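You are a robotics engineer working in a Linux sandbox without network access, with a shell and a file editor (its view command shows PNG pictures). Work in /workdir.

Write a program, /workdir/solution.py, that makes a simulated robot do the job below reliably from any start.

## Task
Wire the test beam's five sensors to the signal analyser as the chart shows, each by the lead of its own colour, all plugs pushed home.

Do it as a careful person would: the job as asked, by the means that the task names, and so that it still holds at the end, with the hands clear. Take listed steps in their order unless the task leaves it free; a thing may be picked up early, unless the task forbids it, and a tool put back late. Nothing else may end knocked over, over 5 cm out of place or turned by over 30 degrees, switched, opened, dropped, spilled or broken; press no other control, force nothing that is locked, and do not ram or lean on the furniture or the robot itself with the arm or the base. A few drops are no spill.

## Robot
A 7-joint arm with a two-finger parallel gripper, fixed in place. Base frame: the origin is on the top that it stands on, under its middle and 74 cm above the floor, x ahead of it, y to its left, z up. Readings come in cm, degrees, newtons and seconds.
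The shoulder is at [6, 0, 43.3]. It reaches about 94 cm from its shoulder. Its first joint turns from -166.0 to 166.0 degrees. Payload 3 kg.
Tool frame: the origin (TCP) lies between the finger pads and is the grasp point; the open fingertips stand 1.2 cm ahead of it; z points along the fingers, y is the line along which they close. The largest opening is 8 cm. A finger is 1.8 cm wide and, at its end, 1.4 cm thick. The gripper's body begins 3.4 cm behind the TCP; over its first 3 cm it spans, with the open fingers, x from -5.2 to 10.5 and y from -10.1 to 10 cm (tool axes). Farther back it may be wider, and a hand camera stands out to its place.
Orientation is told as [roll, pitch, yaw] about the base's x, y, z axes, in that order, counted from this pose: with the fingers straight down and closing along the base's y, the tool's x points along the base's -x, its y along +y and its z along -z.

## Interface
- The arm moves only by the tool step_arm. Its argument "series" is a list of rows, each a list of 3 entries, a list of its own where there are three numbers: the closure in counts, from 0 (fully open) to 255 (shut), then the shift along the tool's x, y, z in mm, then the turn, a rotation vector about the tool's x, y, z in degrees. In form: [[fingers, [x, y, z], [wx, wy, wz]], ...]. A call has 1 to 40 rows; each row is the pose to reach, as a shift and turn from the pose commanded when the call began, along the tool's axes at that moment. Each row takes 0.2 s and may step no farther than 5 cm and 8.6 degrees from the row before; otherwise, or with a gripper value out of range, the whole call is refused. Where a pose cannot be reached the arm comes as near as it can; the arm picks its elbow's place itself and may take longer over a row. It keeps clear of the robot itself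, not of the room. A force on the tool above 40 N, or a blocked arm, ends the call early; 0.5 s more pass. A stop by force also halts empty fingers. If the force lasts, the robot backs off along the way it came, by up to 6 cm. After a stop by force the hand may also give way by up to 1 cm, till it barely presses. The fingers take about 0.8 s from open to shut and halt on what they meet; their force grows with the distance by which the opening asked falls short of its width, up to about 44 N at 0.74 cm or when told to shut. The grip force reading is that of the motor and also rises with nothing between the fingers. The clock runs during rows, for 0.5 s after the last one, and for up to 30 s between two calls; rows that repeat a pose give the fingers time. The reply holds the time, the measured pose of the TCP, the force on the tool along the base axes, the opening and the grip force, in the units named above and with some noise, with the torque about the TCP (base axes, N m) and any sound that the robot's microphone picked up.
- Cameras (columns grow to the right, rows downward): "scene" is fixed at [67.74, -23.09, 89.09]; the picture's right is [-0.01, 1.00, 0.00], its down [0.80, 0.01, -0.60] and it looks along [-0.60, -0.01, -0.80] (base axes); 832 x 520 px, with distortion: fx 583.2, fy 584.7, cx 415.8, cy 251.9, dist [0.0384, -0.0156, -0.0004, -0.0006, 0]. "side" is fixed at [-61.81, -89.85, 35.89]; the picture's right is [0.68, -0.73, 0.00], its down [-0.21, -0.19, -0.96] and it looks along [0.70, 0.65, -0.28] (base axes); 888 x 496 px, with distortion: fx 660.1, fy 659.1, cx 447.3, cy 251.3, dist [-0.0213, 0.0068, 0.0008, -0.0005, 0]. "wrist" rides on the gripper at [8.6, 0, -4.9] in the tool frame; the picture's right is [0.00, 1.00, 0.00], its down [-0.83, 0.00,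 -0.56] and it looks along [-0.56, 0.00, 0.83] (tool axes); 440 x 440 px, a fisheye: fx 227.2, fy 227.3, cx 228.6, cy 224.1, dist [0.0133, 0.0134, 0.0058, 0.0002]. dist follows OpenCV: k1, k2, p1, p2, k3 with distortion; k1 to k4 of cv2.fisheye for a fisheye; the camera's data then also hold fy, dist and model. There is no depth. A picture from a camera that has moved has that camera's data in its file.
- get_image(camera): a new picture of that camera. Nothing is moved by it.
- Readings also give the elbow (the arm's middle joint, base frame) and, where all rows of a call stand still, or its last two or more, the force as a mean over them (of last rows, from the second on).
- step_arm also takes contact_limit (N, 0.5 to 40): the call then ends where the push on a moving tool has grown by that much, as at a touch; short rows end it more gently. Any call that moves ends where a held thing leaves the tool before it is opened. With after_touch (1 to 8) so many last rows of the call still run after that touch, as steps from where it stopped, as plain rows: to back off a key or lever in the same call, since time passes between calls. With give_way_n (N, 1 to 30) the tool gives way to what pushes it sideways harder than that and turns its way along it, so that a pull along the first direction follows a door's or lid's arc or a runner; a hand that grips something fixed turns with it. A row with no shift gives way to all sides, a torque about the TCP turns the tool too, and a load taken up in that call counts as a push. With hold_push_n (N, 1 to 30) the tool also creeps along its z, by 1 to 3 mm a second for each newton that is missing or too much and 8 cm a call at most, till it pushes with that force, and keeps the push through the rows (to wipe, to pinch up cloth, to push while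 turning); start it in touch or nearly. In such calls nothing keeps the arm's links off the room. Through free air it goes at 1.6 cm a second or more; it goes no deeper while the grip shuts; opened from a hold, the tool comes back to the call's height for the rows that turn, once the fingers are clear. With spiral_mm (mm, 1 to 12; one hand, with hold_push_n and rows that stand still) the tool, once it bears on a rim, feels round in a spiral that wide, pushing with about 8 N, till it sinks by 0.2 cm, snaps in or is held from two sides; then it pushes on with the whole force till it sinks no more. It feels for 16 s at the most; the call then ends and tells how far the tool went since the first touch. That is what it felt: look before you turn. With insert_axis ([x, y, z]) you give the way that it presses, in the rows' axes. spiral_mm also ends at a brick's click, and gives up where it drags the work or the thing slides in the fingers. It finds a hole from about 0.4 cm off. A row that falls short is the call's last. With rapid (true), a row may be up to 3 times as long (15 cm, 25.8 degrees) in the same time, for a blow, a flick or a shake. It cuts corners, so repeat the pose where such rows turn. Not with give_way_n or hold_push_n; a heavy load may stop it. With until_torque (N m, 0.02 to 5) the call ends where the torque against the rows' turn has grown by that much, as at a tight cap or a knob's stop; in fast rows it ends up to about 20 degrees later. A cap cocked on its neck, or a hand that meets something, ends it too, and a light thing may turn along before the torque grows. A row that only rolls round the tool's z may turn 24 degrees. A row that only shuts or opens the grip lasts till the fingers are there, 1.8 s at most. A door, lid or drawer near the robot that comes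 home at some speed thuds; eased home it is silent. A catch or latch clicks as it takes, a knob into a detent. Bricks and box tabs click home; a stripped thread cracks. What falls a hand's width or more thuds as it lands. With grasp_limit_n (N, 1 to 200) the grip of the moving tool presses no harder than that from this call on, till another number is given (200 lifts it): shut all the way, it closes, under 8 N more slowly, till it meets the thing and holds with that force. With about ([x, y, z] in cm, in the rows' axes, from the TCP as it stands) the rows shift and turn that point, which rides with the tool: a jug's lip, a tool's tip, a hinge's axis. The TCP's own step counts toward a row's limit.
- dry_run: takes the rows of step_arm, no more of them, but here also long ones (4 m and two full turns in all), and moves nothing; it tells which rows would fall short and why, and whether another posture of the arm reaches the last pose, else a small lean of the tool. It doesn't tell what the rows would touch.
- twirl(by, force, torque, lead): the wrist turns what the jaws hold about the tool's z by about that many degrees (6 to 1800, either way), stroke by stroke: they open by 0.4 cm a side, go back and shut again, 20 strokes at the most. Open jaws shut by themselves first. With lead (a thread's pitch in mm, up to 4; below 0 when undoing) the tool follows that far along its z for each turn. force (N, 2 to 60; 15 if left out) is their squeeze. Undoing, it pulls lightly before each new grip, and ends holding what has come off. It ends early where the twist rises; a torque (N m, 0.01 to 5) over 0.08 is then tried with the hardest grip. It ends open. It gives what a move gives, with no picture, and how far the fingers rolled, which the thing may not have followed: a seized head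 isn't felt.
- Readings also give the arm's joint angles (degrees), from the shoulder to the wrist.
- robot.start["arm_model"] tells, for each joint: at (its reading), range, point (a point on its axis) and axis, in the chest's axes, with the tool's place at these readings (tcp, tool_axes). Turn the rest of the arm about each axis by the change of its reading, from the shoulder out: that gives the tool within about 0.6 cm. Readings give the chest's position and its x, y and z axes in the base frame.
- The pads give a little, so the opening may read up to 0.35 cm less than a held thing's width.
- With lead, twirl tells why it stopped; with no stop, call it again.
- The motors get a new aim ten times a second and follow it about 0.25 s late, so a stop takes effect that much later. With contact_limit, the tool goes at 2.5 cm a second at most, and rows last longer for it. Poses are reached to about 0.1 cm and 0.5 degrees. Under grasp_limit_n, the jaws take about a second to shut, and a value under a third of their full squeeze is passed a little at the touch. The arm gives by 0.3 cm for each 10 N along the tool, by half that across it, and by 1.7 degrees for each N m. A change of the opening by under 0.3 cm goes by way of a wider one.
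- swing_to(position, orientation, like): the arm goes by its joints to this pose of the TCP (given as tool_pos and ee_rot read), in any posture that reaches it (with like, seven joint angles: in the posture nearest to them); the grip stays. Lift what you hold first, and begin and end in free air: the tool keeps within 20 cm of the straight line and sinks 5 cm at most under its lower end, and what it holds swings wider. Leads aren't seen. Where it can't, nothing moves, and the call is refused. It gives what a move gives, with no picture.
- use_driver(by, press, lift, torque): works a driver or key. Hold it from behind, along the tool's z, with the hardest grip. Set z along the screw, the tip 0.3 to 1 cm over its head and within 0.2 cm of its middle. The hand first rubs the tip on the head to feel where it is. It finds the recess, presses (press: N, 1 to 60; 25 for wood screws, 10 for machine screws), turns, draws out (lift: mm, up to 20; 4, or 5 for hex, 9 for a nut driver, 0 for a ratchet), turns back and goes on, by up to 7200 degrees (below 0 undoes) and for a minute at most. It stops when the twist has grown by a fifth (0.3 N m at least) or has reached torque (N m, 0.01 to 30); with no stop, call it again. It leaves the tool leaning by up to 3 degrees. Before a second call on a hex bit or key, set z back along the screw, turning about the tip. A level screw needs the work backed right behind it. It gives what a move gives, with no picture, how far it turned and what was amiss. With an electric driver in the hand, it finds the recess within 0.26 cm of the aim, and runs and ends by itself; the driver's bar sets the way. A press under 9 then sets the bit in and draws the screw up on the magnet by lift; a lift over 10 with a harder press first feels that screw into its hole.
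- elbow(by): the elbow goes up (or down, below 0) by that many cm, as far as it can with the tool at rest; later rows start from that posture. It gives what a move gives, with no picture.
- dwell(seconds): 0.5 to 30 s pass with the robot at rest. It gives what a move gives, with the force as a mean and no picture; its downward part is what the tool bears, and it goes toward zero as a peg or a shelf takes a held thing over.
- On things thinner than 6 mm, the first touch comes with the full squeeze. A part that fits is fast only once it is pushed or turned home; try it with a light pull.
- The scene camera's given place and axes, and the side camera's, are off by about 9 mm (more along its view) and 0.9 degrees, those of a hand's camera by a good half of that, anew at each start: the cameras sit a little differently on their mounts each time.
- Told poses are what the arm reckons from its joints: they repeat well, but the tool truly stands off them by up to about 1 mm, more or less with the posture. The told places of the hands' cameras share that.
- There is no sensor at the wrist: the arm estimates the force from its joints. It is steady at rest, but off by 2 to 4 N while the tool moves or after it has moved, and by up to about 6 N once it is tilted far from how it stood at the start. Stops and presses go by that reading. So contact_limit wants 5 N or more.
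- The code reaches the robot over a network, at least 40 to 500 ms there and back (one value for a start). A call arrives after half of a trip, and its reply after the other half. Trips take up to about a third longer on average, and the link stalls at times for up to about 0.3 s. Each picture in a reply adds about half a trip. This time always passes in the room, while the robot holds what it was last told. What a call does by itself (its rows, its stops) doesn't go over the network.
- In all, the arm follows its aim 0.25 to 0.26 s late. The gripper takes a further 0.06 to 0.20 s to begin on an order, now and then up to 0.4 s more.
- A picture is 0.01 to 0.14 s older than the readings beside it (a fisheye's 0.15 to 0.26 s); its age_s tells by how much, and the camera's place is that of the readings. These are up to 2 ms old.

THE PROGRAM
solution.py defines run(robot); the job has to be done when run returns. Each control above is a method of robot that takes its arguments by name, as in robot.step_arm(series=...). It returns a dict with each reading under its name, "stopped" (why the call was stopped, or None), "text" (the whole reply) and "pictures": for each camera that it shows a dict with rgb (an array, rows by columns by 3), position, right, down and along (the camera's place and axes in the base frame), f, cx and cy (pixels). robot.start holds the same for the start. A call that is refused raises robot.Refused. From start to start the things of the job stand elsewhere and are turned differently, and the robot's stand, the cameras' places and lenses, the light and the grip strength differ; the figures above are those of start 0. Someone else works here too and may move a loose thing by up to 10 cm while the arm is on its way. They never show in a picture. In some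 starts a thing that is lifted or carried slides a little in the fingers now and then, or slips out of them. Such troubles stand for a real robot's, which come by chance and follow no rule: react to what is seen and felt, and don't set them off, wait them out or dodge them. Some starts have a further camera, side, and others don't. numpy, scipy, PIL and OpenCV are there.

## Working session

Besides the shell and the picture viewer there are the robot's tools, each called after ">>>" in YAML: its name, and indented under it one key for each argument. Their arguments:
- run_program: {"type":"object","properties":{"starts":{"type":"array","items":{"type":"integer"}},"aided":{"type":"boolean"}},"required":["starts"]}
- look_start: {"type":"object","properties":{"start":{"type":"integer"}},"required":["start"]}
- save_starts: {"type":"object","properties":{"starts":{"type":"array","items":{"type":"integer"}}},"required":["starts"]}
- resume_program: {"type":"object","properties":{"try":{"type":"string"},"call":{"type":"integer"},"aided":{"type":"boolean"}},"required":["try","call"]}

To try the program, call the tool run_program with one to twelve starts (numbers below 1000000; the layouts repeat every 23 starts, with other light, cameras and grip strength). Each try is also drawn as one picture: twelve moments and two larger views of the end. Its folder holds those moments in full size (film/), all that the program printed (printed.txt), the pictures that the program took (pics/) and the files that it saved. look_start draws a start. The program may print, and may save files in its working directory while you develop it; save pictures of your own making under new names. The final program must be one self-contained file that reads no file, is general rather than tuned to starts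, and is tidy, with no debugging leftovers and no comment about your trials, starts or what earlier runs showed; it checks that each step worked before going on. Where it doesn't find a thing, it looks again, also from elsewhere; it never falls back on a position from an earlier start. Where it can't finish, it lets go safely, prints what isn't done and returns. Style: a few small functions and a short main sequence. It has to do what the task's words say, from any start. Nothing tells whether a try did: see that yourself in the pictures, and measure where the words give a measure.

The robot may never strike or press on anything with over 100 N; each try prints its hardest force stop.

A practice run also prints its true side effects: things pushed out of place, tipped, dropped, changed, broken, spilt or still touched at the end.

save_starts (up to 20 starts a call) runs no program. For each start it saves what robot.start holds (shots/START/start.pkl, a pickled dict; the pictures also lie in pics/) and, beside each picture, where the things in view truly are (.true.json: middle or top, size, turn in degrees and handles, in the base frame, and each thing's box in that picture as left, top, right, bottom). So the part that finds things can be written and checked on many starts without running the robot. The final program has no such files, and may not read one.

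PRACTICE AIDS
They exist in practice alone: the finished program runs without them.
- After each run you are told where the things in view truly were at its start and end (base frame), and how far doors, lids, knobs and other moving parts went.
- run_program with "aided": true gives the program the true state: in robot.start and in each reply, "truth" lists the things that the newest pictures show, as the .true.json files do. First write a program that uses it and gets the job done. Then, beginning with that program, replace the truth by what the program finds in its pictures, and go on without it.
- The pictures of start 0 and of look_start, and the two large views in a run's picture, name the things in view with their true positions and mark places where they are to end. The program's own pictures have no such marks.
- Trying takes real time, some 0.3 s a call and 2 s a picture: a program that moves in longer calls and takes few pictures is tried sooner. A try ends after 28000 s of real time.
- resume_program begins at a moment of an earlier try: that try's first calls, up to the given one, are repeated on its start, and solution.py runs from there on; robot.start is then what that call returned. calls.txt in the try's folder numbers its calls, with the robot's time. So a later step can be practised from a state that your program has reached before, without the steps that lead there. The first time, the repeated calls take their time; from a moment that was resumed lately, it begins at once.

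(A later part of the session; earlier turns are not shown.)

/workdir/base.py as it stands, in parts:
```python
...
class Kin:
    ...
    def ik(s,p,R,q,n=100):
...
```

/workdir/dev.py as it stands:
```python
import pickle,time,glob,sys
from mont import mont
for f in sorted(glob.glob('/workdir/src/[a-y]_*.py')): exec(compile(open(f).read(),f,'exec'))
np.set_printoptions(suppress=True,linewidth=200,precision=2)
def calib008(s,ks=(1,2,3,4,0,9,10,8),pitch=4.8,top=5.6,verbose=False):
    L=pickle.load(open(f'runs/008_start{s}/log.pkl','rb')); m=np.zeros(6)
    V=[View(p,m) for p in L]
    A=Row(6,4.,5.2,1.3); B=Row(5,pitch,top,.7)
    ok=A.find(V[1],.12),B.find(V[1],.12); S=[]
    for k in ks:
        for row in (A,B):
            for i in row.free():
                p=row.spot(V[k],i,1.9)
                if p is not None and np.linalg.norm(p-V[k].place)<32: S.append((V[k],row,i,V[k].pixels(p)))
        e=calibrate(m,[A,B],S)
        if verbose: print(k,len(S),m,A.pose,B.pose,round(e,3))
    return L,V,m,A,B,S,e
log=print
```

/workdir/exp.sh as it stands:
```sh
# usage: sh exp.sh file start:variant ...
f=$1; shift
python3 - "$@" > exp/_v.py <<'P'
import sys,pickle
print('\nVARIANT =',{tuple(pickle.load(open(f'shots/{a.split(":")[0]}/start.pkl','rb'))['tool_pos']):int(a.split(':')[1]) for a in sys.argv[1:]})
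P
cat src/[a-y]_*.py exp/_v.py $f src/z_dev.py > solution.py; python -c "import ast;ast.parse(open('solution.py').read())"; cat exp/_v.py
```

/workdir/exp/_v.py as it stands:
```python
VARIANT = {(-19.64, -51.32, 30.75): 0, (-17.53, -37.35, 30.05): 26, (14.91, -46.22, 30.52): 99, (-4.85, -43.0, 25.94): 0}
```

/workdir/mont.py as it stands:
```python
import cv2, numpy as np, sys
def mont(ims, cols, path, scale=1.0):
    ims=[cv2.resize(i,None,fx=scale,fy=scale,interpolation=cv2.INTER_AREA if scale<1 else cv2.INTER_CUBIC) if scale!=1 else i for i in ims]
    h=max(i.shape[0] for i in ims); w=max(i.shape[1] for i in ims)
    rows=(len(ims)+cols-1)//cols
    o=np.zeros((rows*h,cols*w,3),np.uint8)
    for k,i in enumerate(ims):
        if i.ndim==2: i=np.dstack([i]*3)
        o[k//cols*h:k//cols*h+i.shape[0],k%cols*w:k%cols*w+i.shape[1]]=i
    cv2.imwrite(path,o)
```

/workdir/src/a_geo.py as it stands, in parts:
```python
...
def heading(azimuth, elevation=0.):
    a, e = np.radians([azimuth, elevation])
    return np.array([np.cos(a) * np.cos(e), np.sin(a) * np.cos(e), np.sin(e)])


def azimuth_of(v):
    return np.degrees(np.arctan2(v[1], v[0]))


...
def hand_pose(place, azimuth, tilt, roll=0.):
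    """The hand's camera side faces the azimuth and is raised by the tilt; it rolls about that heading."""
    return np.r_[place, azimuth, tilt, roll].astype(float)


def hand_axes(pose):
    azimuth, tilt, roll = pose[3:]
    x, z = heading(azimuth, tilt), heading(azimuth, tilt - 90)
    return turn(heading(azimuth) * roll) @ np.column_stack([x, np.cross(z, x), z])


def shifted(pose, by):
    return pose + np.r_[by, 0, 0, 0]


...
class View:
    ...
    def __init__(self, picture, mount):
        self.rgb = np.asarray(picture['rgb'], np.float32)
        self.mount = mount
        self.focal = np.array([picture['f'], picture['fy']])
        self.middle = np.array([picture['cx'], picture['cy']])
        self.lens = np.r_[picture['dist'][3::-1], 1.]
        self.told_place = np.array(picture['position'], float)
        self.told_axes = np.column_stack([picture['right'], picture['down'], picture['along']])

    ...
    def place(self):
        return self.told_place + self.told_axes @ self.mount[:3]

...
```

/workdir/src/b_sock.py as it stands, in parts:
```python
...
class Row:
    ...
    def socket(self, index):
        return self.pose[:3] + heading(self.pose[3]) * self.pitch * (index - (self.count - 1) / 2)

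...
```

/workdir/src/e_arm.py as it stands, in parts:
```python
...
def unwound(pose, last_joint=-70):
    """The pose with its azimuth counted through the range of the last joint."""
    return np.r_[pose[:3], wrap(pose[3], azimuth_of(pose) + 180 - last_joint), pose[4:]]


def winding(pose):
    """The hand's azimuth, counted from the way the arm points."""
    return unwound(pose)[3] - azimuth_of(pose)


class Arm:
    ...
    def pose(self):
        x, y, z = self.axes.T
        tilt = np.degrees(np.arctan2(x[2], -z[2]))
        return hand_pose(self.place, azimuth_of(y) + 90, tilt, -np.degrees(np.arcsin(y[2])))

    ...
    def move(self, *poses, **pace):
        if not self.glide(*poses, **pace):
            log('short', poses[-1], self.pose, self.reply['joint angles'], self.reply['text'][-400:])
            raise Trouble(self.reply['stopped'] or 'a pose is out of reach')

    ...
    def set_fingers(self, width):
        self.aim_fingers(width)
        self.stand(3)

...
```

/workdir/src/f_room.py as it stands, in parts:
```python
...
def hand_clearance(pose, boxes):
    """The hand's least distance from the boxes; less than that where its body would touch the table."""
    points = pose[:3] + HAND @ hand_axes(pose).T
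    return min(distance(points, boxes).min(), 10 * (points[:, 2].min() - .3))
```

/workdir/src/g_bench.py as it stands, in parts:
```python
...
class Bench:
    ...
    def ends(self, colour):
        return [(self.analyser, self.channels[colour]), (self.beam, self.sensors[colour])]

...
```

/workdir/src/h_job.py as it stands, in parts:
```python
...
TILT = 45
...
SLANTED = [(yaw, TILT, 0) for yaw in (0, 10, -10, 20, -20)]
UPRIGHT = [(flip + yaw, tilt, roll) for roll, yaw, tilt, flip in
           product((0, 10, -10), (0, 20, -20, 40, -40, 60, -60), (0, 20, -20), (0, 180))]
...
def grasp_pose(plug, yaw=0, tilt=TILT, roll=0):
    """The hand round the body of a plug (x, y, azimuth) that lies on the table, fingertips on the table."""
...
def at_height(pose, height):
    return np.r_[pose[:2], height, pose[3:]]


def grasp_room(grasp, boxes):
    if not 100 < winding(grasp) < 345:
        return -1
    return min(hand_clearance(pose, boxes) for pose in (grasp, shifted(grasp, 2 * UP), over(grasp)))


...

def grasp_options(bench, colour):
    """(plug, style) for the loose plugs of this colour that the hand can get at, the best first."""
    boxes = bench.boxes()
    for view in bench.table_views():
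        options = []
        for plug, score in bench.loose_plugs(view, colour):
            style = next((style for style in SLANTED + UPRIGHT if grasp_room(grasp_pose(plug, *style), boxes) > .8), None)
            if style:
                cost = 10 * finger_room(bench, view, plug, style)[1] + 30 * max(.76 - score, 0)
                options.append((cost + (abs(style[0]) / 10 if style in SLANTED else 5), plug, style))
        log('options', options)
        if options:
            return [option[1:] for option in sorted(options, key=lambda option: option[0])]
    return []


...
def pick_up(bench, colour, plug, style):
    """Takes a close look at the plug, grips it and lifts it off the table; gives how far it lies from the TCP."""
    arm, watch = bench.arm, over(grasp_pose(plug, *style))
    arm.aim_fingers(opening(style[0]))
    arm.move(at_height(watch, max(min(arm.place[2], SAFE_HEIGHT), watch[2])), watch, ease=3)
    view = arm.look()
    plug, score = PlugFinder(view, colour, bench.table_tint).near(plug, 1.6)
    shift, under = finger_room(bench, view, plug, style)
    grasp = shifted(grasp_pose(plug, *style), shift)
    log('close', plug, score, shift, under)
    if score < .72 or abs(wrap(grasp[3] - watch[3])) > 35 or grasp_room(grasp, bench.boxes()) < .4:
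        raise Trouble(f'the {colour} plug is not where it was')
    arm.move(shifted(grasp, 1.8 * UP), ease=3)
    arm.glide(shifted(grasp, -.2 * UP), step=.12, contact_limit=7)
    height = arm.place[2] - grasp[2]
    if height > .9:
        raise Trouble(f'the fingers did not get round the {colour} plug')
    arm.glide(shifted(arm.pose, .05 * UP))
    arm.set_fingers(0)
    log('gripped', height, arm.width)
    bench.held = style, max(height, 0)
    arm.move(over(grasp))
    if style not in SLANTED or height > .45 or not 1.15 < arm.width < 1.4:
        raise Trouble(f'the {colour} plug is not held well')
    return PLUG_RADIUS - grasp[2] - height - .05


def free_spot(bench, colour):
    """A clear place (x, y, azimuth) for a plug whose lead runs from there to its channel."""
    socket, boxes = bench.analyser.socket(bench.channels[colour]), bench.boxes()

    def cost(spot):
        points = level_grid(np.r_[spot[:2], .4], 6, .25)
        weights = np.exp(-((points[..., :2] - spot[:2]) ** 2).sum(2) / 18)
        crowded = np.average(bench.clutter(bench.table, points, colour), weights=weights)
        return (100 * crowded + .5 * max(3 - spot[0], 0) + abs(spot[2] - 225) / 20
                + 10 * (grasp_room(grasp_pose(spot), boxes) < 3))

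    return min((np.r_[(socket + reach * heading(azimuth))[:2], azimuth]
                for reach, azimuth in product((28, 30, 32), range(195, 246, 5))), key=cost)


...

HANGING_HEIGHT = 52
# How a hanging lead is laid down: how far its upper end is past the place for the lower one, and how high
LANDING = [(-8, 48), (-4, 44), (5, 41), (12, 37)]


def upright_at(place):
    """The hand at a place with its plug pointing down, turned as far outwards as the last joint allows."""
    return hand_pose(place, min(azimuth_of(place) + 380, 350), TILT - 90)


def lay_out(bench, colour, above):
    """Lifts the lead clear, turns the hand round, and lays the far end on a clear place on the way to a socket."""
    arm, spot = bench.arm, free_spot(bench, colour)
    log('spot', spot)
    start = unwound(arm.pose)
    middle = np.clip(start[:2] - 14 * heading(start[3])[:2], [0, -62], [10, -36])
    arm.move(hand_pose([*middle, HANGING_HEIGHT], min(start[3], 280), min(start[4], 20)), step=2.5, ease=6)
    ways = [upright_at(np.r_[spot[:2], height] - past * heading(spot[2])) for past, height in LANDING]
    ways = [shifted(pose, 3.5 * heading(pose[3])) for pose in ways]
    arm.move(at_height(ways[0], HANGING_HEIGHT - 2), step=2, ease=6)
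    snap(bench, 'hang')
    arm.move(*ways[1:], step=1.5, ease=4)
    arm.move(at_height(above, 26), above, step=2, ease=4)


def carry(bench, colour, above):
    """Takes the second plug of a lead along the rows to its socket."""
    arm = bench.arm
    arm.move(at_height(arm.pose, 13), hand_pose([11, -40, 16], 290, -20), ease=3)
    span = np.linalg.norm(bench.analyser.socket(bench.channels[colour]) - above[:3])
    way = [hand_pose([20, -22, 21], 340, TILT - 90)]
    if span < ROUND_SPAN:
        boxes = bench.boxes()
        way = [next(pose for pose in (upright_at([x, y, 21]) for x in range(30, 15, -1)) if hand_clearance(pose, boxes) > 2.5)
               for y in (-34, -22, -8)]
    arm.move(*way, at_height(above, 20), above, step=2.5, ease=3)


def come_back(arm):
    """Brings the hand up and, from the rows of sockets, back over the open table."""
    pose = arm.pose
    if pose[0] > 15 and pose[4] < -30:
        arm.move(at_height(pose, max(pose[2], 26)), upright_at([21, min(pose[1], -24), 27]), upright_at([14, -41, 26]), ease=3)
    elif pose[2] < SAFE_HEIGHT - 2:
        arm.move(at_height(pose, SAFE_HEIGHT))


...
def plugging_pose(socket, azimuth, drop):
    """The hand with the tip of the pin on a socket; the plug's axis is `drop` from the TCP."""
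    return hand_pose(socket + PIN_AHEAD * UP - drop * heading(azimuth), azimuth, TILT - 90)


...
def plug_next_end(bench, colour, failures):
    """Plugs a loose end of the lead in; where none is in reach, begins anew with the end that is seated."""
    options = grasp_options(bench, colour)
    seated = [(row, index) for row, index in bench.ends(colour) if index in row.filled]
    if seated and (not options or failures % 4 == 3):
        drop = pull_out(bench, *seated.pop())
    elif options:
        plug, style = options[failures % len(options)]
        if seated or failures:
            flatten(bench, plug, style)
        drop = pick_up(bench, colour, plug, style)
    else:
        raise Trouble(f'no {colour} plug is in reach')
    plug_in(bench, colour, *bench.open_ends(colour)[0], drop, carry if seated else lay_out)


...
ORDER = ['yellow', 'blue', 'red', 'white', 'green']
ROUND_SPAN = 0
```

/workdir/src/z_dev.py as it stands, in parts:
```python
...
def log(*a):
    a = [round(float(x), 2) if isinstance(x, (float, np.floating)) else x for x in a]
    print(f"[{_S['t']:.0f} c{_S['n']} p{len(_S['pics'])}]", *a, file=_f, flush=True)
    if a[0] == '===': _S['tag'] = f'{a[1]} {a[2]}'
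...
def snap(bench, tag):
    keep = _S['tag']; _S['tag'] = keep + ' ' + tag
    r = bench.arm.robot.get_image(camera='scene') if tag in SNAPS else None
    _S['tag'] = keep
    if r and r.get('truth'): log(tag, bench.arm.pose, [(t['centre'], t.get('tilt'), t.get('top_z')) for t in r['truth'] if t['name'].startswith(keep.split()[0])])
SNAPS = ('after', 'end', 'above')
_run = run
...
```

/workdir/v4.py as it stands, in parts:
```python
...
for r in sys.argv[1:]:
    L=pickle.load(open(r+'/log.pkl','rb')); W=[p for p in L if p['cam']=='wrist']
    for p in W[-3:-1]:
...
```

```bash
cd /workdir; cat > ed.py <<'E'
def sub(f,a,b):
    f='/workdir/src/'+f; t=open(f).read(); assert t.count(a)==1,(f,a,t.count(a)); open(f,'w').write(t.replace(a,b))
def between(f,a,b,new):
    f='/workdir/src/'+f; t=open(f).read(); i=t.index(a); j=t.index(b,i); open(f,'w').write(t[:i]+new+t[j:])
E
python - <<'E'
from ed import *
f='h_job.py'
between(f,'HANGING_HEIGHT = 52','def come_back','''HANGING_HEIGHT = 52
# How a hanging lead is laid down: how far its upper end is past the place for the lower one, its height, the tilt
LANDING = [(-7, 48, -15), (-4, 43, -15), (5, 40, -20), (12, 35, -30)]


def outward_at(place, tilt=TILT - 90):
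    """The hand at a place, turned as far outwards as the last joint allows."""
    return hand_pose(place, min(azimuth_of(place) + 372, 345), tilt)


def lay_out(bench, colour, above):
    """Lifts the lead clear, turns the hand round, and lays the far end on a clear place on the way to a socket."""
    arm, spot = bench.arm, free_spot(bench, colour)
    log('spot', spot)
    start = unwound(arm.pose)
    middle = np.clip(start[:2] - 14 * heading(start[3])[:2], [-4, -60], [10, -33])
    arm.move(hand_pose([*middle, HANGING_HEIGHT], min(start[3], 280), min(start[4], 20)), step=2.5, ease=6)
    ways = [outward_at(np.r_[spot[:2], height] - past * heading(spot[2]), tilt) for past, height, tilt in LANDING]
    ways = [shifted(pose, 3.5 * heading(pose[3])) for pose in ways]
    arm.move(at_height(ways[0], HANGING_HEIGHT - 2), step=2, ease=6)
    snap(bench, 'hang')
    arm.move(*ways[1:], step=1.5, ease=4)
    arm.move(at_height(above, 26), above, step=2, ease=4)


def swing_over(bench, colour, above):
    """Takes the second plug high over the first, so that the slack comes down on the side away from the robot."""
    arm, boxes = bench.arm, bench.boxes()
    first, = (row.socket(index) for row, index in bench.ends(colour) if index in row.filled)
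    midway = (first[1] + above[1]) / 2 - SOUTH
    outside = (hand_pose([x, midway, LOW], 310, TILT - 90) for x in range(40, 0, -1))
    low = next(pose for pose in outside if hand_clearance(pose, boxes) > 2.5)
    log('low', low)
    arm.move(np.r_[.7 * arm.place[:2] + .3 * first[:2], 28, arm.pose[3], 20, 0], outward_at(first + [-6, -9, 38]), ease=3)
    arm.move(hand_pose([40, midway, 38], 310, TILT - 90), low, step=2, ease=4)
    snap(bench, 'low')
    arm.move(above, step=2, ease=4)


''')
sub(f,"ROUND_SPAN = 0","LOW, SOUTH = 22, 3")
sub(f,"carry if seated","swing_over if seated")
t=open('src/h_job.py').read().replace('upright_at','outward_at'); open('src/h_job.py','w').write(t)
sub(f,'''        return (100 * crowded + .5 * max(3 - spot[0], 0) + abs(spot[2] - 225) / 20
                + 10 * (grasp_room(grasp_pose(spot), boxes) < 3))''','''        return (100 * crowded + .5 * max(2 - spot[0], 0) + max(-57 - spot[1], 0) + abs(spot[2] - 220) / 15
                + 10 * (grasp_room(grasp_pose(spot), boxes) < 3))''')
sub(f,"product((28, 30, 32), range(195, 246, 5))","product((26, 28, 30, 32), range(195, 246, 5))")
sub(f,"100 < winding(grasp) < 345","100 < winding(grasp) < 335")
sub(f,'''    if height > .9:
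''','''    if height > .9:
        arm.set_fingers(arm.width + 3)
''')
sub(f,"def grasp_options(bench, colour):","def grasp_options(bench, colour, styles):")
sub(f,"for style in SLANTED + UPRIGHT if","for style in styles if")
sub(f,"options = grasp_options(bench, colour)","options = grasp_options(bench, colour, UPRIGHT if failures % 4 == 2 else SLANTED + UPRIGHT)")
sub('z_dev.py',"('after', 'end', 'above')","('after', 'end', 'above', 'low')")
E
cat > exp/e2.py <<'E'
_r0 = run
def run(robot):
    global LOW, SOUTH
    LOW, SOUTH = [(22, 3), (17, 3), (20, 8)][VARIANT[tuple(robot.start['tool_pos'])]]
    _r0(robot)
E
sh exp.sh exp/e2.py 0:0 12:1 2:2 22:0
```

```text
VARIANT = {(-19.64, -51.32, 30.75): 0, (-17.53, -37.35, 30.05): 1, (14.91, -46.22, 30.52): 2, (18.33, -44.2, 29.36): 0}
```

>>> run_program:
  starts: [0,12,2,22]
  aided: true

```text
start 0: the program ran to its end; ended at 1234 s after 507 calls; force stops 2, the hardest at 120 N; side effects: hk yellow lead is still touched; hk green lead is still touched; picture: runs/014_start0/film.png
truly, at the start (base frame, cm): red lead middle [-7.1, -31.8, 0.3]; red plug middle [-8.8, -18.9, 0.7], turned 180.0 degrees; red plug middle [-4.8, -18.9, 0.7], turned 0.0 degrees; yellow lead middle [9.3, -60.9, 0.3]; yellow plug middle [-3.6, -62.9, 0.7], turned -90.0 degrees; yellow plug middle [-3.6, -58.9, 0.7], turned 90.0 degrees; green lead middle [0.0, -31.9, 0.3]; green plug middle [-2.0, -18.9, 0.7], turned 180.0 degrees; green plug middle [1.9, -18.9, 0.7], turned 0.0 degrees; blue lead middle [11.5, -51.8, 0.3]; blue plug middle [-1.1, -55.0, 0.7], turned -85.0 degrees; blue plug middle [-1.5, -51.0, 0.7], turned 96.0 degrees; white lead middle [7.1, -33.2, 0.3]; white plug middle [5.0, -20.2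, 0.7], turned 180.0 degrees; white plug middle [8.9, -20.3, 0.7], turned 0.0 degrees
truly, at the end (base frame, cm): red lead middle [10.0, -30.6, 2.9]; red plug middle [0.7, -34.3, 1.1], turned -78.0 degrees; red plug middle [13.0, -14.0, 0.7], turned 137.0 degrees; yellow lead middle [16.0, -5.5, 7.3]; yellow plug middle [22.5, 8.2, 6.9], turned -88.0 degrees; yellow plug middle [21.5, -19.6, 6.5], turned 179.0 degrees; green lead middle [15.5, -34.7, 16.0]; green plug middle [16.7, -38.0, 0.7], turned 46.0 degrees; green plug middle [13.1, -36.7, 14.2], turned -40.0 degrees; blue lead middle [8.0, -53.0, 0.8]; blue plug middle [17.3, -44.4, 0.7], turned -137.0 degrees; blue plug middle [4.1, -58.0, 0.7], turned 63.0 degrees; white lead middle [-3.5, -47.1, 0.4]; white plug middle [-11.7, -57.6, 0.7], turned 119.0 degrees; white plug middle [-5.6, -54.8, 0.8], turned -110.0 degrees; signal analyser middle [21.5, -21.7, 2.6], turned -90.0 degrees
truly, parts that move: desk lamp switch slides from 0 (shut) to 2 (open) mm: -0 at the start, -0 to -0 on the way, -0 at the end

start 12: the program ran to its end; ended at 2065 s after 814 calls; force stops 0; side effects: hk red lead is still touched; picture: runs/014_start12/film.png
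truly, at the start (base frame, cm): red lead middle [-7.1, -31.8, 0.3]; red plug middle [-8.8, -18.9, 0.7], turned 180.0 degrees; red plug middle [-4.8, -18.9, 0.7], turned 0.0 degrees; yellow lead middle [9.3, -60.9, 0.3]; yellow plug middle [-3.6, -62.9, 0.7], turned -90.0 degrees; yellow plug middle [-3.6, -58.9, 0.7], turned 90.0 degrees; green lead middle [0.0, -31.9, 0.3]; green plug middle [-2.0, -18.9, 0.7], turned 180.0 degrees; green plug middle [1.9, -18.9, 0.7], turned 0.0 degrees; blue lead middle [11.5, -51.8, 0.3]; blue plug middle [-1.0, -55.1, 0.7], turned -84.0 degrees; blue plug middle [-1.5, -51.2, 0.7], turned 96.0 degrees; white lead middle [7.1, -31.8, 0.3]; white plug middle [4.8, -18.9, 0.7], turned 180.0 degrees; white plug middle [8.8, -18.9, 0.7], turned 0.0 degrees
truly, at the end (base frame, cm): red lead middle [19.0, -2.6, 8.3]; red plug middle [22.7, -19.3, 6.5], turned -171.0 degrees; red plug middle [22.5, 13.0, 6.9], turned 112.0 degrees; yellow lead middle [17.7, -6.6, 7.1]; yellow plug middle [22.5, 8.2, 6.9], turned -59.0 degrees; yellow plug middle [22.4, -23.3, 6.5], turned 142.0 degrees; green lead middle [9.2, -21.7, 3.8]; green plug middle [-2.2, -32.6, 0.7], turned 165.0 degrees; green plug middle [22.9, -15.3, 6.6], turned -178.0 degrees; blue lead middle [21.8, -18.0, 8.6]; blue plug middle [22.5, -1.4, 6.9], turned -60.0 degrees; blue plug middle [21.6, -35.2, 6.5], turned 171.0 degrees; white lead middle [11.6, -28.9, 0.3]; white plug middle [9.6, -15.2, 0.7], turned 5.0 degrees; white plug middle [11.5, -17.1, 0.7], turned 8.0 degrees; signal analyser middle [22.3, -25.3, 2.6], turned -94.0 degrees
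truly, parts that move: desk lamp switch slides from 0 (shut) to 2 (open) mm: -0 at the start, -0 to -0 on the way, -0 at the end

start 2: the program ran to its end; ended at 855 s after 383 calls; force stops 0; side effects: hk red lead is still touched; picture: runs/014_start2/film.png
truly, at the start (base frame, cm): red lead middle [-7.2, -32.1, 0.3]; red plug middle [-8.9, -19.2, 0.7], turned 180.0 degrees; red plug middle [-4.9, -19.2, 0.7], turned 0.0 degrees; yellow lead middle [15.2, -61.5, 0.3]; yellow plug middle [2.2, -63.1, 0.7], turned -92.0 degrees; yellow plug middle [2.4, -59.1, 0.7], turned 88.0 degrees; green lead middle [0.0, -31.9, 0.3]; green plug middle [-2.0, -18.9, 0.7], turned 180.0 degrees; green plug middle [1.9, -18.9, 0.7], turned 0.0 degrees; blue lead middle [11.9, -52.9, 0.3]; blue plug middle [-0.9, -55.0, 0.7], turned -89.0 degrees; blue plug middle [-1.0, -51.1, 0.7], turned 91.0 degrees; white lead middle [7.1, -31.8, 0.3]; white plug middle [4.8, -18.9, 0.7], turned 180.0 degrees; white plug middle [8.8, -18.9, 0.7], turned 0.0 degrees; signal analyser middle [22.7, -25.5, 2.6], turned -89.0 degrees
truly, at the end (base frame, cm): red lead middle [19.0, -3.0, 8.5]; red plug middle [22.5, -19.5, 6.6], turned 176.0 degrees; red plug middle [22.5, 13.0, 7.0], turned 174.0 degrees; yellow lead middle [19.5, -6.5, 6.7]; yellow plug middle [22.6, -23.5, 6.5], turned 176.0 degrees; yellow plug middle [22.5, 8.2, 7.0], turned 74.0 degrees; green lead middle [0.1, -31.9, 0.3]; green plug middle [-1.5, -19.2, 0.7], turned -3.0 degrees; green plug middle [1.7, -18.7, 0.7], turned 28.0 degrees; blue lead middle [22.5, -17.8, 8.8]; blue plug middle [22.5, -1.4, 6.9], turned -91.0 degrees; blue plug middle [22.9, -35.5, 6.5], turned 174.0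 degrees; white lead middle [6.5, -31.9, 0.3]; white plug middle [3.3, -18.8, 0.7], turned -173.0 degrees; white plug middle [5.4, -19.8, 0.7], turned 12.0 degrees; signal analyser middle [22.7, -25.5, 2.6], turned -89.0 degrees
truly, parts that move: desk lamp switch slides from 0 (shut) to 2 (open) mm: -0 at the start, -0 to -0 on the way, -0 at the end

start 22: the program ran to its end; ended at 2052 s after 822 calls; force stops 0; side effects: none; picture: runs/014_start22/film.png
truly, at the start (base frame, cm): red lead middle [-7.1, -31.8, 0.3]; red plug middle [-8.8, -18.9, 0.7], turned 180.0 degrees; red plug middle [-4.8, -18.9, 0.7], turned 0.0 degrees; yellow lead middle [9.3, -60.9, 0.3]; yellow plug middle [-3.6, -62.9, 0.7], turned -90.0 degrees; yellow plug middle [-3.6, -58.9, 0.7], turned 90.0 degrees; green lead middle [0.0, -31.9, 0.3]; green plug middle [-2.0, -18.9, 0.7], turned 180.0 degrees; green plug middle [1.9, -18.9, 0.7], turned 0.0 degrees; blue lead middle [15.2, -50.6, 0.3]; blue plug middle [3.7, -56.6, 0.7], turned -71.0 degrees; blue plug middle [2.4, -52.9, 0.7], turned 109.0 degrees; white lead middle [7.1, -29.8, 0.3]; white plug middle [5.0, -16.9, 0.7], turned 179.0 degrees; white plug middle [8.9, -17.0, 0.7], turned 0.0 degrees; signal analyser middle [23.3, -24.5, 2.6], turned -89.0 degrees
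truly, at the end (base frame, cm): red lead middle [21.0, -3.3, 8.3]; red plug middle [22.5, 13.0, 6.9], turned -34.0 degrees; red plug middle [23.2, -17.9, 6.6], turned -154.0 degrees; yellow lead middle [21.1, -8.3, 7.8]; yellow plug middle [22.5, 8.2, 6.9], turned -68.0 degrees; yellow plug middle [17.6, -24.3, 5.9], turned -100.0 degrees; green lead middle [12.2, -34.9, 2.2]; green plug middle [11.1, -30.0, 0.7], turned -147.0 degrees; green plug middle [0.9, -34.6, 0.7], turned 104.0 degrees; blue lead middle [17.7, -17.7, 9.0]; blue plug middle [22.5, -1.4, 6.9], turned -40.0 degrees; blue plug middle [23.5, -33.7, 6.5], turned 172.0 degrees; white lead middle [20.5, -17.4, 8.6]; white plug middle [23.4, -25.7, 6.5], turned 48.0 degrees; white plug middle [22.4, -6.2, 7.0], turned -92.0 degrees; signal analyser middle [23.4, -23.8, 2.6], turned -89.0 degrees
truly, parts that move: desk lamp switch slides from 0 (shut) to 2 (open) mm: -0 at the start, -0 to -0 on the way, -0 at the end
```

```bash
cd /workdir; cat > sm.sh <<'E'
for d in "$@"; do echo "== $d"; grep -E "TROUBLE|NOTE|spiral|===|CRASH|pushed.*False" $d/log.txt | sed 's/ c[0-9]* p/ p/; s/  */ /g; s/TROUBLE/!/; s/the [a-z]* plug/plug/; s/step_arm stopped in//' | cut -c1-${W:-70} | awk '{printf "%s | ", $0} END{print ""}' | cut -c1-${N:-2500}; done
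E
sh sm.sh runs/014_start*
```

```text
== runs/014_start0
[36 p6] === yellow 0 | [98 p11] === yellow 0 | [133 p14] NOTE step_arm None ['heard: pop'] | [173 p17] === yellow 0 | [241 p23] === blue 0 | [303 p28] === blue 0 | [370 p34] === red 0 | [436 p39] === red 0 | [496 p45] === white 0 | [561 p50] === white 0 | [620 p55] pushed [ 0.06 -0.02 -0.62] [-1.3, 2.2, 4.1] False | [630 p55] NOTE  row 2: it sank and bears again, or is held from two si | [630 p55] spiral [ 0.17 0. -0.72] t: 629.9 | [637 p55] pushed [ 0.06 -0.03 -0.08] [-1.0, 1.0, -0.3] False | [644 p55] NOTE  row 2: it sank and bears again, or is held from two si | [644 p55] spiral [-0.28 0.13 -0.62] t: 644.3 | [652 p55] pushed [ 0.12 -0. -0.1 ] [-1.5, 0.3, 0.9] False | [660 p55] NOTE  row 2: it sank and bears again, or is held from two si | [660 p55] spiral [-0.53 0.22 -1.04] t: 659.5 | [661 p55] ! plug did not go into its socket | [681 p56] === white 1 | [701 p58] ! plug is not where it was | [703 p59] === white 2 | [716 p61] ! plug is not where it was | [718 p62] === white 3 | [744 p63] NOTE step_arm None ['heard: pop'] | [749 p63] NOTE step_arm None ['heard: pop'] | [766 p65] ! plug slipped | [782 p66] === white 4 | [825 p68] NOTE step_arm None ['heard: pop'] | [844 p70] pushed [-0.05 -0.04 -1.22] [-2.4, 0.9, -0.2] False | [863 p70] spiral [-0.29 -0.52 -1.23] t: 863.1 | [872 p70] pushed [ 0.09 -0.03 -1.26] [-1.4, 1.1, 1.2] False | [890 p70] spiral [-0.49 0.17 -1.26] t: 890.4 | [899 p70] pushed [ 0.01 -0.02 -1.25] [-2.6, 0.7, 0.4] False | [918 p70] spiral [-0.12 -0.55 -1.27] t: 917.8 | [919 p70] ! plug did not go into its socket | [937 p71] === white 5 | [962 p73] ! plug is not where it was | [964 p74] === white 6 | [989 p76] ! plug is not where it was | [991 p77] === green 0 | [1042 p81] ! a pose is out of reach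 | [1047 p81] ! in free_hand a pose is out of reach | [1049 p81] NOTE step_arm None ['heard: thud'] | [1050 p82] === green 1 | [1111 p86] pushed [-0.1 -0.05 1.08] [-2.1, 1.0, 4.2] False | [1129 p86] spiral [-0.29 0.1 1.06] t: 1129.1 | [1136 p86] pushed [ 0.16 -0.01 0.77] [-1.5, 1.7, -6.6] False | [1154 p86] spiral [-0.35 0.19 0.94] t: 1154.1 | [1155 p86] NOTE  row 2: the force on the tool passed its limit at 120  | [1155 p86] ! stopped in row 2: the force on the tool passed its limit  | [1160 p86] NOTE step_arm None ['heard: pop'] | [1160 p86] ! in free_hand a pose is out of reach | [1163 p87] === green 2 | [1187 p89] ! plug is not where it was | [1189 p90] === green 3 | [1216 p92] ! a pose is out of reach | [1229 p93] === green 4 | [1230 p93] !
== runs/014_start12
[37 p6] === yellow 0 | [100 p11] === yellow 0 | [172 p17] === blue 0 | [234 p22] === blue 0 | [271 p25] NOTE step_arm None ['heard: pop'] | [310 p28] === blue 0 | [381 p34] === red 0 | [439 p38] pushed [ 0.06 0.01 -0.9 ] [-0.7, 1.2, 0.6] False | [453 p38] NOTE  row 2: it sank and bears again, or is held from two si | [453 p38] spiral [-0. -0.09 -1.19] t: 453.0 | [461 p39] === red 0 | [534 p45] === white 0 | [556 p47] ! the fingers did not get round plug | [558 p48] === white 1 | [588 p50] ! the fingers did not get round plug | [590 p50] ! in free_hand a pose is out of reach | [592 p51] === white 2 | [595 p51] ! a pose is out of reach | [595 p52] === white 3 | [624 p54] ! the fingers did not get round plug | [626 p54] ! in free_hand a pose is out of reach | [629 p55] === white 4 | [632 p55] ! a pose is out of reach | [632 p56] === white 5 | [665 p58] ! plug is not held well | [666 p58] ! in free_hand a pose is out of reach | [668 p58] NOTE step_arm None ['heard: thud'] | [669 p59] === white 6 | [683 p61] ! plug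 is not where it was | [686 p62] === green 0 | [752 p67] === green 0 | [764 p68] NOTE  row 7: the arm was blocked (arm near the robot's body) | [764 p68] ! stopped in row 7: the arm was blocked (arm near the robot' | [764 p69] === green 1 | [772 p70] NOTE  row 7: the arm was blocked (arm near the robot's body) | [772 p70] ! stopped in row 7: the arm was blocked (arm near the robot' | [772 p71] === green 2 | [780 p72] ! a pose is out of reach | [780 p73] === green 3 | [804 p74] NOTE step_arm None ['heard: pop'] | [845 p77] === green 3 | [872 p78] NOTE step_arm None ['heard: pop'] | [912 p81] === green 3 | [940 p82] NOTE step_arm None ['heard: pop'] | [980 p85] === green 3 | [1008 p86] NOTE step_arm None ['heard: pop'] | [1048 p89] === green 3 | [1075 p90] NOTE step_arm None ['heard: pop'] | [1115 p93] === green 3 | [1142 p94] NOTE step_arm None ['heard: pop'] | [1182 p97] === green 3 | [1210 p98] NOTE step_arm None ['heard: pop'] | [1249 p101] === green 3 | [1276 p102] NOTE step_arm None ['heard: pop'] | [1315 p105] === green 3 | [1343 p106] NOTE step_arm None ['heard: pop'] | [1383 p109] === green 3 | [1410 p110] NOTE step_arm None ['heard: pop'] | [1449 p113] === green 3 | [1476 p114] NOTE step_arm None ['heard: pop'] | [1515 p117] === green 3 | [1543 p118] NOTE step_arm None ['heard: pop'] | [1582 p121] === green 3 | [1609 p122] NOTE step_arm None ['heard: pop'] | [1648 p125] === green 3 | [1675 p126] NOTE step_arm None ['heard: pop'] | [1714 p129] 
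== runs/014_start2
[37 p6] === yellow 0 | [102 p11] === yellow 0 | [175 p17] === blue 0 | [240 p22] === blue 0 | [312 p28] === red 0 | [372 p32] pushed [ 0.05 0.09 -0.7 ] [-2.0, 2.0, 3.2] False | [391 p32] spiral [-0.16 0.21 -0.88] t: 390.8 | [399 p32] pushed [ 0.02 -0.04 -0.27] [-2.0, 0.7, 2.6] False | [410 p32] NOTE  row 2: it sank and bears again, or is held from two si | [410 p32] spiral [-0.55 0.02 -1.18] t: 410.0 | [418 p33] === red 0 | [492 p39] === white 0 | [514 p41] ! the fingers did not get round plug | [516 p42] === white 1 | [532 p44] ! plug is not where it was | [534 p44] ! in free_hand a pose is out of reach | [538 p45] === white 2 | [571 p47] ! the fingers did not get round plug | [574 p47] ! in free_hand a pose is out of reach | [580 p48] === white 3 | [597 p50] ! plug is not where it was | [599 p50] ! in free_hand a pose is out of reach | [603 p51] === white 4 | [634 p53] ! the fingers did not get round plug | [636 p54] === white 5 | [652 p56] ! plug is not where it was | [654 p56] ! in free_hand a pose is out of reach | [657 p57] === white 6 | [680 p59] ! plug is not where it was | [684 p60] === green 0 | [693 p61] ! a pose is out of reach | [693 p62] === green 1 | [703 p63] ! a pose is out of reach | [703 p64] === green 2 | [721 p67] ! no green plug is in reach | [721 p68] === green 3 | [751 p70] ! the fingers did not get round plug | [753 p71] === green 4 | [783 p73] ! the fingers did not get round plug | [785 p74] === green 5 | [815 p76] ! the fingers did not get round plug | [817 p77] === green 6 | [834 p80] ! no green plug is in reach | 
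== runs/014_start22
[34 p6] === yellow 0 | [96 p11] === yellow 0 | [163 p17] === blue 0 | [224 p22] === blue 0 | [292 p28] === red 0 | [358 p33] === red 0 | [387 p35] ! a pose is out of reach | [399 p36] === red 1 | [467 p42] === white 0 | [532 p47] === white 0 | [556 p49] ! plug is not where it was | [558 p50] === white 1 | [615 p55] pushed [ 0.01 0.09 -0.83] [0.7, -0.4, 0.8] False | [633 p55] spiral [ 0.23 0.13 -0.88] t: 633.2 | [641 p55] pushed [ 0.09 -0.06 -0.3 ] [2.3, -1.4, 0.3] False | [648 p55] NOTE  row 2: it sank and bears again, or is held from two si | [648 p55] spiral [-0.34 0.11 -0.92] t: 648.1 | [656 p55] pushed [ 0. -0. -0.29] [1.2, -0.9, 0.8] False | [664 p55] NOTE  row 2: it sank and bears again, or is held from two si | [664 p55] spiral [-0.56 0.18 -1.25] t: 664.4 | [666 p55] ! plug did not go into its socket | [685 p56] === white 2 | [716 p58] ! plug is not held well | [730 p59] === white 3 | [753 p60] NOTE step_arm None ['heard: pop'] | [791 p63] === white 3 | [816 p64] NOTE step_arm None ['heard: pop'] | [854 p67] === white 3 | [879 p68] NOTE step_arm None ['heard: pop'] | [917 p71] === white 3 | [942 p72] NOTE step_arm None ['heard: pop'] | [980 p75] === white 3 | [1004 p76] NOTE step_arm None ['heard: pop'] | [1042 p79] === white 3 | [1066 p80] NOTE step_arm None ['heard: pop'] | [1104 p83] === white 3 | [1138 p86] NOTE step_arm None ['heard: pop'] | [1175 p89] === white 3 | [1200 p90] NOTE step_arm None ['heard: pop'] | [1237 p93] === white 3 | [1261 p94] NOTE step_arm None ['heard: pop'] | [1298 p97] === white 3 | [1322 p98] NOTE step_arm None ['heard: pop'] | [1359 p101] === white 3 | [1383 p102] NOTE step_arm None ['heard: pop'] | [1420 p105] === white 3 | [1451 p107] NOTE step_arm None ['heard: pop'] | [1488 p110] === white 3 | [1522 p113] NOTE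 step_arm None ['heard: pop'] | [1551 p115] pushed [ 0.09 -0.04 0.5 ] [0.4, -0.1, 0.6] False | [1569 p115] spiral [0.11 0.22 0.05] t: 1569.3 | [1576 p115] pushed [ 0.09 -0.04 0.66] [0.9, -1.3, 0.6] False | [1583 p115] NOTE  row 2: it sank and bears again, or is held from two  | [1583 p115] spiral [-0.25 0.21 -0.02] t: 1582.7 | [1589 p115] pushed [0.11 0.03 0.63] [1.6, 0.5, 0.8] False | [1610 p115] spiral [ 0.33 -0.23 -1.57] t: 1609.8 | [1611 p115] ! plug did not go into its socket | [1627 p116] === white 4 | [1697 p121] === white 4 | [1754 p127] === green 0 | [1774 p129] ! the fingers did not get round plug | [1776 p130] === green 1 | [1850 p135] === green 1 | [1861 p136] NOTE  row 8: the arm was blocked (arm
```

```bash
cd /workdir; cat > v5.py <<'E'
# scene pictures chosen by tag substrings:  v5.py zmax run:first:last ...
import pickle,sys,cv2,numpy as np,itertools
from mont import mont
def crop(p,lo=(-10,-55,0),hi=(38,18,float(sys.argv[1]))):
    P=np.array(list(itertools.product(*zip(lo,hi))),float); A=np.column_stack([p['right'],p['down'],p['along']]); l=(P-p['position'])@A
    uv=l[:,:2]/l[:,2:]*p['f']+[p['cx'],p['cy']]; a=np.maximum(uv.min(0),0).astype(int); b=uv.max(0).astype(int)
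    i=p['rgb'][a[1]:b[1],a[0]:b[0],::-1]; k=min(500/i.shape[1],400/i.shape[0]); i=cv2.resize(i,None,fx=k,fy=k,interpolation=cv2.INTER_AREA)
    cv2.putText(i,p['tag'],(5,20),0,.6,(0,255,255),2); return i
I=[]
for a in sys.argv[2:]:
    r,ks=a.split(':'); L=pickle.load(open('runs/'+r+'/log.pkl','rb'))
    for k in ks.split(','):
        if '-' in k: lo,hi=map(int,k.split('-')); I+=[crop(p) for p in L[lo:hi+1] if p['cam']=='scene']
        else:
            p=L[int(k)]
            if p['cam']=='scene': I.append(crop(p))
            else: i=cv2.resize(p['rgb'][...,::-1],(400,400)); cv2.putText(i,p['tag'],(5,20),0,.6,(0,255,255),2); I.append(i)
mont(I,3,'v/b.png')
E
python v5.py 12 014_start2:9-38
```

```text
(no output)
```

View /workdir/v/b.png

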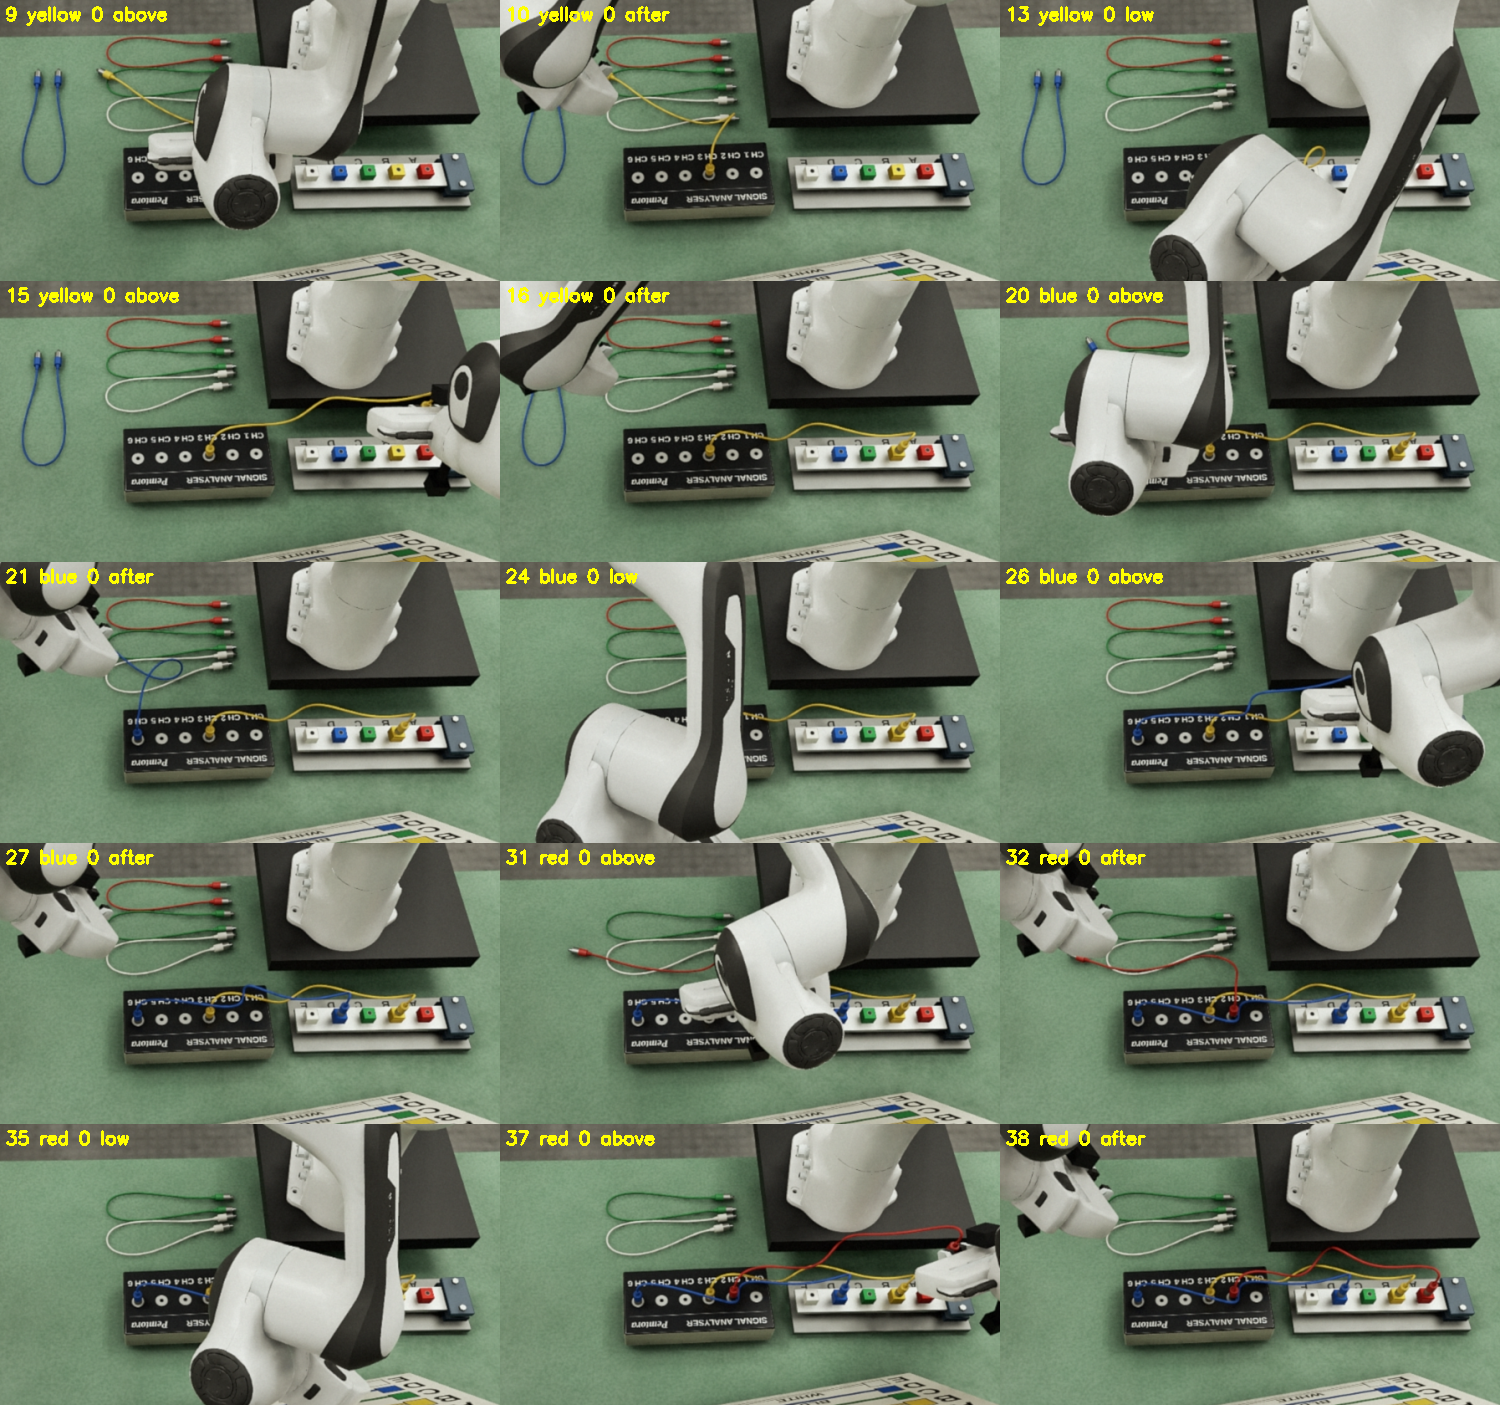

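```bash
cd /workdir; cat > hand.py <<'E'
import re,sys,numpy as np
for d in sys.argv[1:]:
    L=open(d+'/log.txt').read().split('\n'); st={}
    for l in L:
        if '===' in l: c=l.split()[4]; s=st.setdefault(c,{'n':0,'tr':0})
        if 'TROUBLE' in l or 'pop' in l: s['tr']+=1
        if '] plugs' in l: P=[np.array(x.split(','),float) for x in re.findall(r'array\(\[(.*?)\]',l)]
        if '] close' in l:
            p=np.array(re.search(r'\[([^\]]*)\]',l.split('close')[1]).group(1).split(),float)
            if s['n']==0:
                o=[q for q in P if 1.5<np.linalg.norm(q[:2]-p[:2])<6 and q[3]>.66]
                a=np.radians(p[2]); s['twin']='?' if not o else 'L' if (o[0][:2]-p[:2])@[-np.sin(a),np.cos(a)]>0 else 'R'
            s['az']=p[2]
        if 'heard: snap'==l or re.search('pushed.*True',l): s['n']+=1
        if '] after' in l and s['n']==2 and 'done' not in s:
            m=re.search(r'\(\[([^\]]*)\], None, ([\d.]+)',l); s['done']=1; print(d[5:],c,s['twin'],'az2',s['az'],'troubles',s['tr'],m and m.groups())
E
python hand.py runs/013_start* runs/014_start* | sort -k2,3 | column -t
```

```text
bash: column: command not found
```

```bash
cd /workdir; python hand.py runs/013_start* runs/014_start* | sort -k2,3
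```

```text
013_start12 blue ? az2 219.75 troubles 1 ('20.0, -17.7, 8.7', '11.1')
013_start19 blue ? az2 120.75 troubles 5 ('23.1, -19.6, 7.6', '10.9')
014_start0 blue L az2 204.0 troubles 0 ('23.3, -17.6, 8.4', '11.5')
014_start12 blue L az2 186.0 troubles 1 ('8.0, -34.7, 4.2', '10.4')
014_start2 blue L az2 210.75 troubles 0 ('21.9, -17.7, 10.3', '11.8')
014_start22 blue L az2 222.0 troubles 0 ('18.0, -18.0, 9.5', '11.1')
014_start12 green L az2 107.25 troubles 4 ('12.3, -23.7, 4.1', '10.5')
013_start0 green R az2 232.5 troubles 0 ('16.6, -6.3, 10.2', '11.4')
013_start12 green R az2 222.0 troubles 0 ('16.0, -8.2, 12.1', '16.9')
013_start19 green R az2 220.5 troubles 0 ('16.6, -8.2, 10.6', '14.7')
013_start12 red L az2 262.5 troubles 0 ('19.3, -2.1, 7.5', '11.0')
013_start2 red L az2 266.25 troubles 0 ('18.6, -3.2, 9.3', '11.2')
014_start22 red L az2 240.75 troubles 1 ('21.8, -3.1, 9.8', '12.6')
013_start0 red R az2 243.75 troubles 0 ('19.1, -3.2, 8.1', '11.0')
013_start19 red R az2 243.75 troubles 0 ('18.9, -2.5, 8.5', '11.1')
014_start0 red R az2 251.25 troubles 0 ('18.9, -2.9, 9.7', '11.4')
014_start12 red R az2 240.75 troubles 0 ('18.9, -2.4, 9.6', '11.4')
014_start2 red R az2 247.5 troubles 0 ('18.9, -3.1, 8.5', '11.0')
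013_start2 white L az2 248.25 troubles 0 ('17.6, -16.5, 6.9', '11.2')
013_start0 white R az2 246.75 troubles 0 ('18.3, -16.1, 7.0', '11.1')
013_start12 white R az2 245.25 troubles 0 ('21.2, -19.6, 9.2', '11.2')
013_start19 white R az2 239.25 troubles 0 ('17.7, -15.6, 6.8', '11.1')
014_start22 white R az2 210.75 troubles 4 ('13.3, -29.6, 3.6', '10.5')
013_start0 yellow L az2 222.0 troubles 0 ('20.4, -7.7, 8.6', '11.2')
013_start12 yellow L az2 228.0 troubles 1 ('20.2, -6.8, 7.8', '10.9')
013_start19 yellow L az2 234.75 troubles 0 ('19.8, -7.1, 8.4', '11.2')
014_start0 yellow L az2 180.0 troubles 1 ('12.8, -32.8, 4.4', '10.4')
014_start12 yellow L az2 228.75 troubles 0 ('18.1, -6.2, 8.1', '11.0')
014_start22 yellow L az2 237.0 troubles 0 ('22.2, -6.5, 8.2', '11.9')
013_start2 yellow R az2 237.0 troubles 0 ('18.6, -7.7, 10.7', '14.1')
014_start2 yellow R az2 233.25 troubles 0 ('19.6, -6.5, 6.8', '10.9')
```

```bash
cd /workdir; cat > d15.py <<'E'
from dev import *
from base import Kin
st=pickle.load(open('shots/0/start.pkl','rb')); K=Kin(st); lim=K.lim.copy()
rng=np.random.default_rng(0)
def sols(p):
    out=[]
    K.lim=lim.copy(); K.lim[6]=[-10,10]
    for q3 in range(-90,91,15):
        K.lim[2]=np.radians([q3,q3])
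        q0=[azimuth_of(p)-q3*.8,30,q3,150,0,60,180-(p[3]-azimuth_of(p))]
        q,ok=K.ik(p[:3],hand_axes(p),np.radians(q0),150)
        if ok: out.append(np.degrees(q).round().astype(int))
    return out
for y in (-35,-25,-15,-6.3,3.3,12.9):
    for az in (0,25,45):
        p=plugging_pose(np.array([22.5,y,4.6]),az,-.85); S=sols(p)
        print(y,az,' '.join(f'{q[2]}:{q[6]}' for q in S))
E
python d15.py
```

```text
-35 0 -60:101 -45:129 -30:149 -15:160 0:167 15:173 30:178 45:182 60:185
-35 25 -45:134 -30:157 -15:165 0:169 15:171 30:173 45:174 60:173
-35 45 -45:164 -30:171 -15:172 0:172 15:172 30:171 45:169 60:161
-25 0 -60:100 -45:132 -30:155 -15:167 0:175 15:181 30:187 45:192 60:197
-25 25 -45:125 -30:165 -15:173 0:178 15:181 30:183 45:186 60:186
-25 45 -45:168 -30:178 -15:181 0:182 15:182 30:182 45:181 60:175
-15 0 -45:132 -30:156 -15:171 0:181 15:188 30:195 45:202 60:210
-15 25 -45:116 -30:165 -15:177 0:184 15:189 30:193 45:197 60:200
-15 45 -30:179 -15:185 0:189 15:191 30:192 45:193 60:189
-6.3 0 -45:136 -30:155 -15:170 0:182 15:192 30:202 45:212 60:224
-6.3 25 -45:125 -30:156 -15:175 0:186 15:193 30:200 45:206 60:213
-6.3 45 -45:110 -30:165 -15:182 0:190 15:195 30:199 45:203
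3.3 0 -60:131 -45:145 -30:156 -15:167 0:179 15:191 30:206 45:221
3.3 25 -45:138 -30:154 -15:169 0:182 15:193 30:203 45:214 60:228
3.3 45 -45:131 -30:154 -15:172 0:184 15:194 30:202 45:210 60:219
12.9 0 -60:147 -45:155 -30:163 -15:170 0:179 15:189 30:204 45:227
12.9 25 -60:136 -45:149 -30:160 -15:170 0:180 15:191 30:203 45:219 60:237
12.9 45 -60:126 -45:143 -30:157 -15:169 0:180 15:190 30:201 45:213 60:227
```

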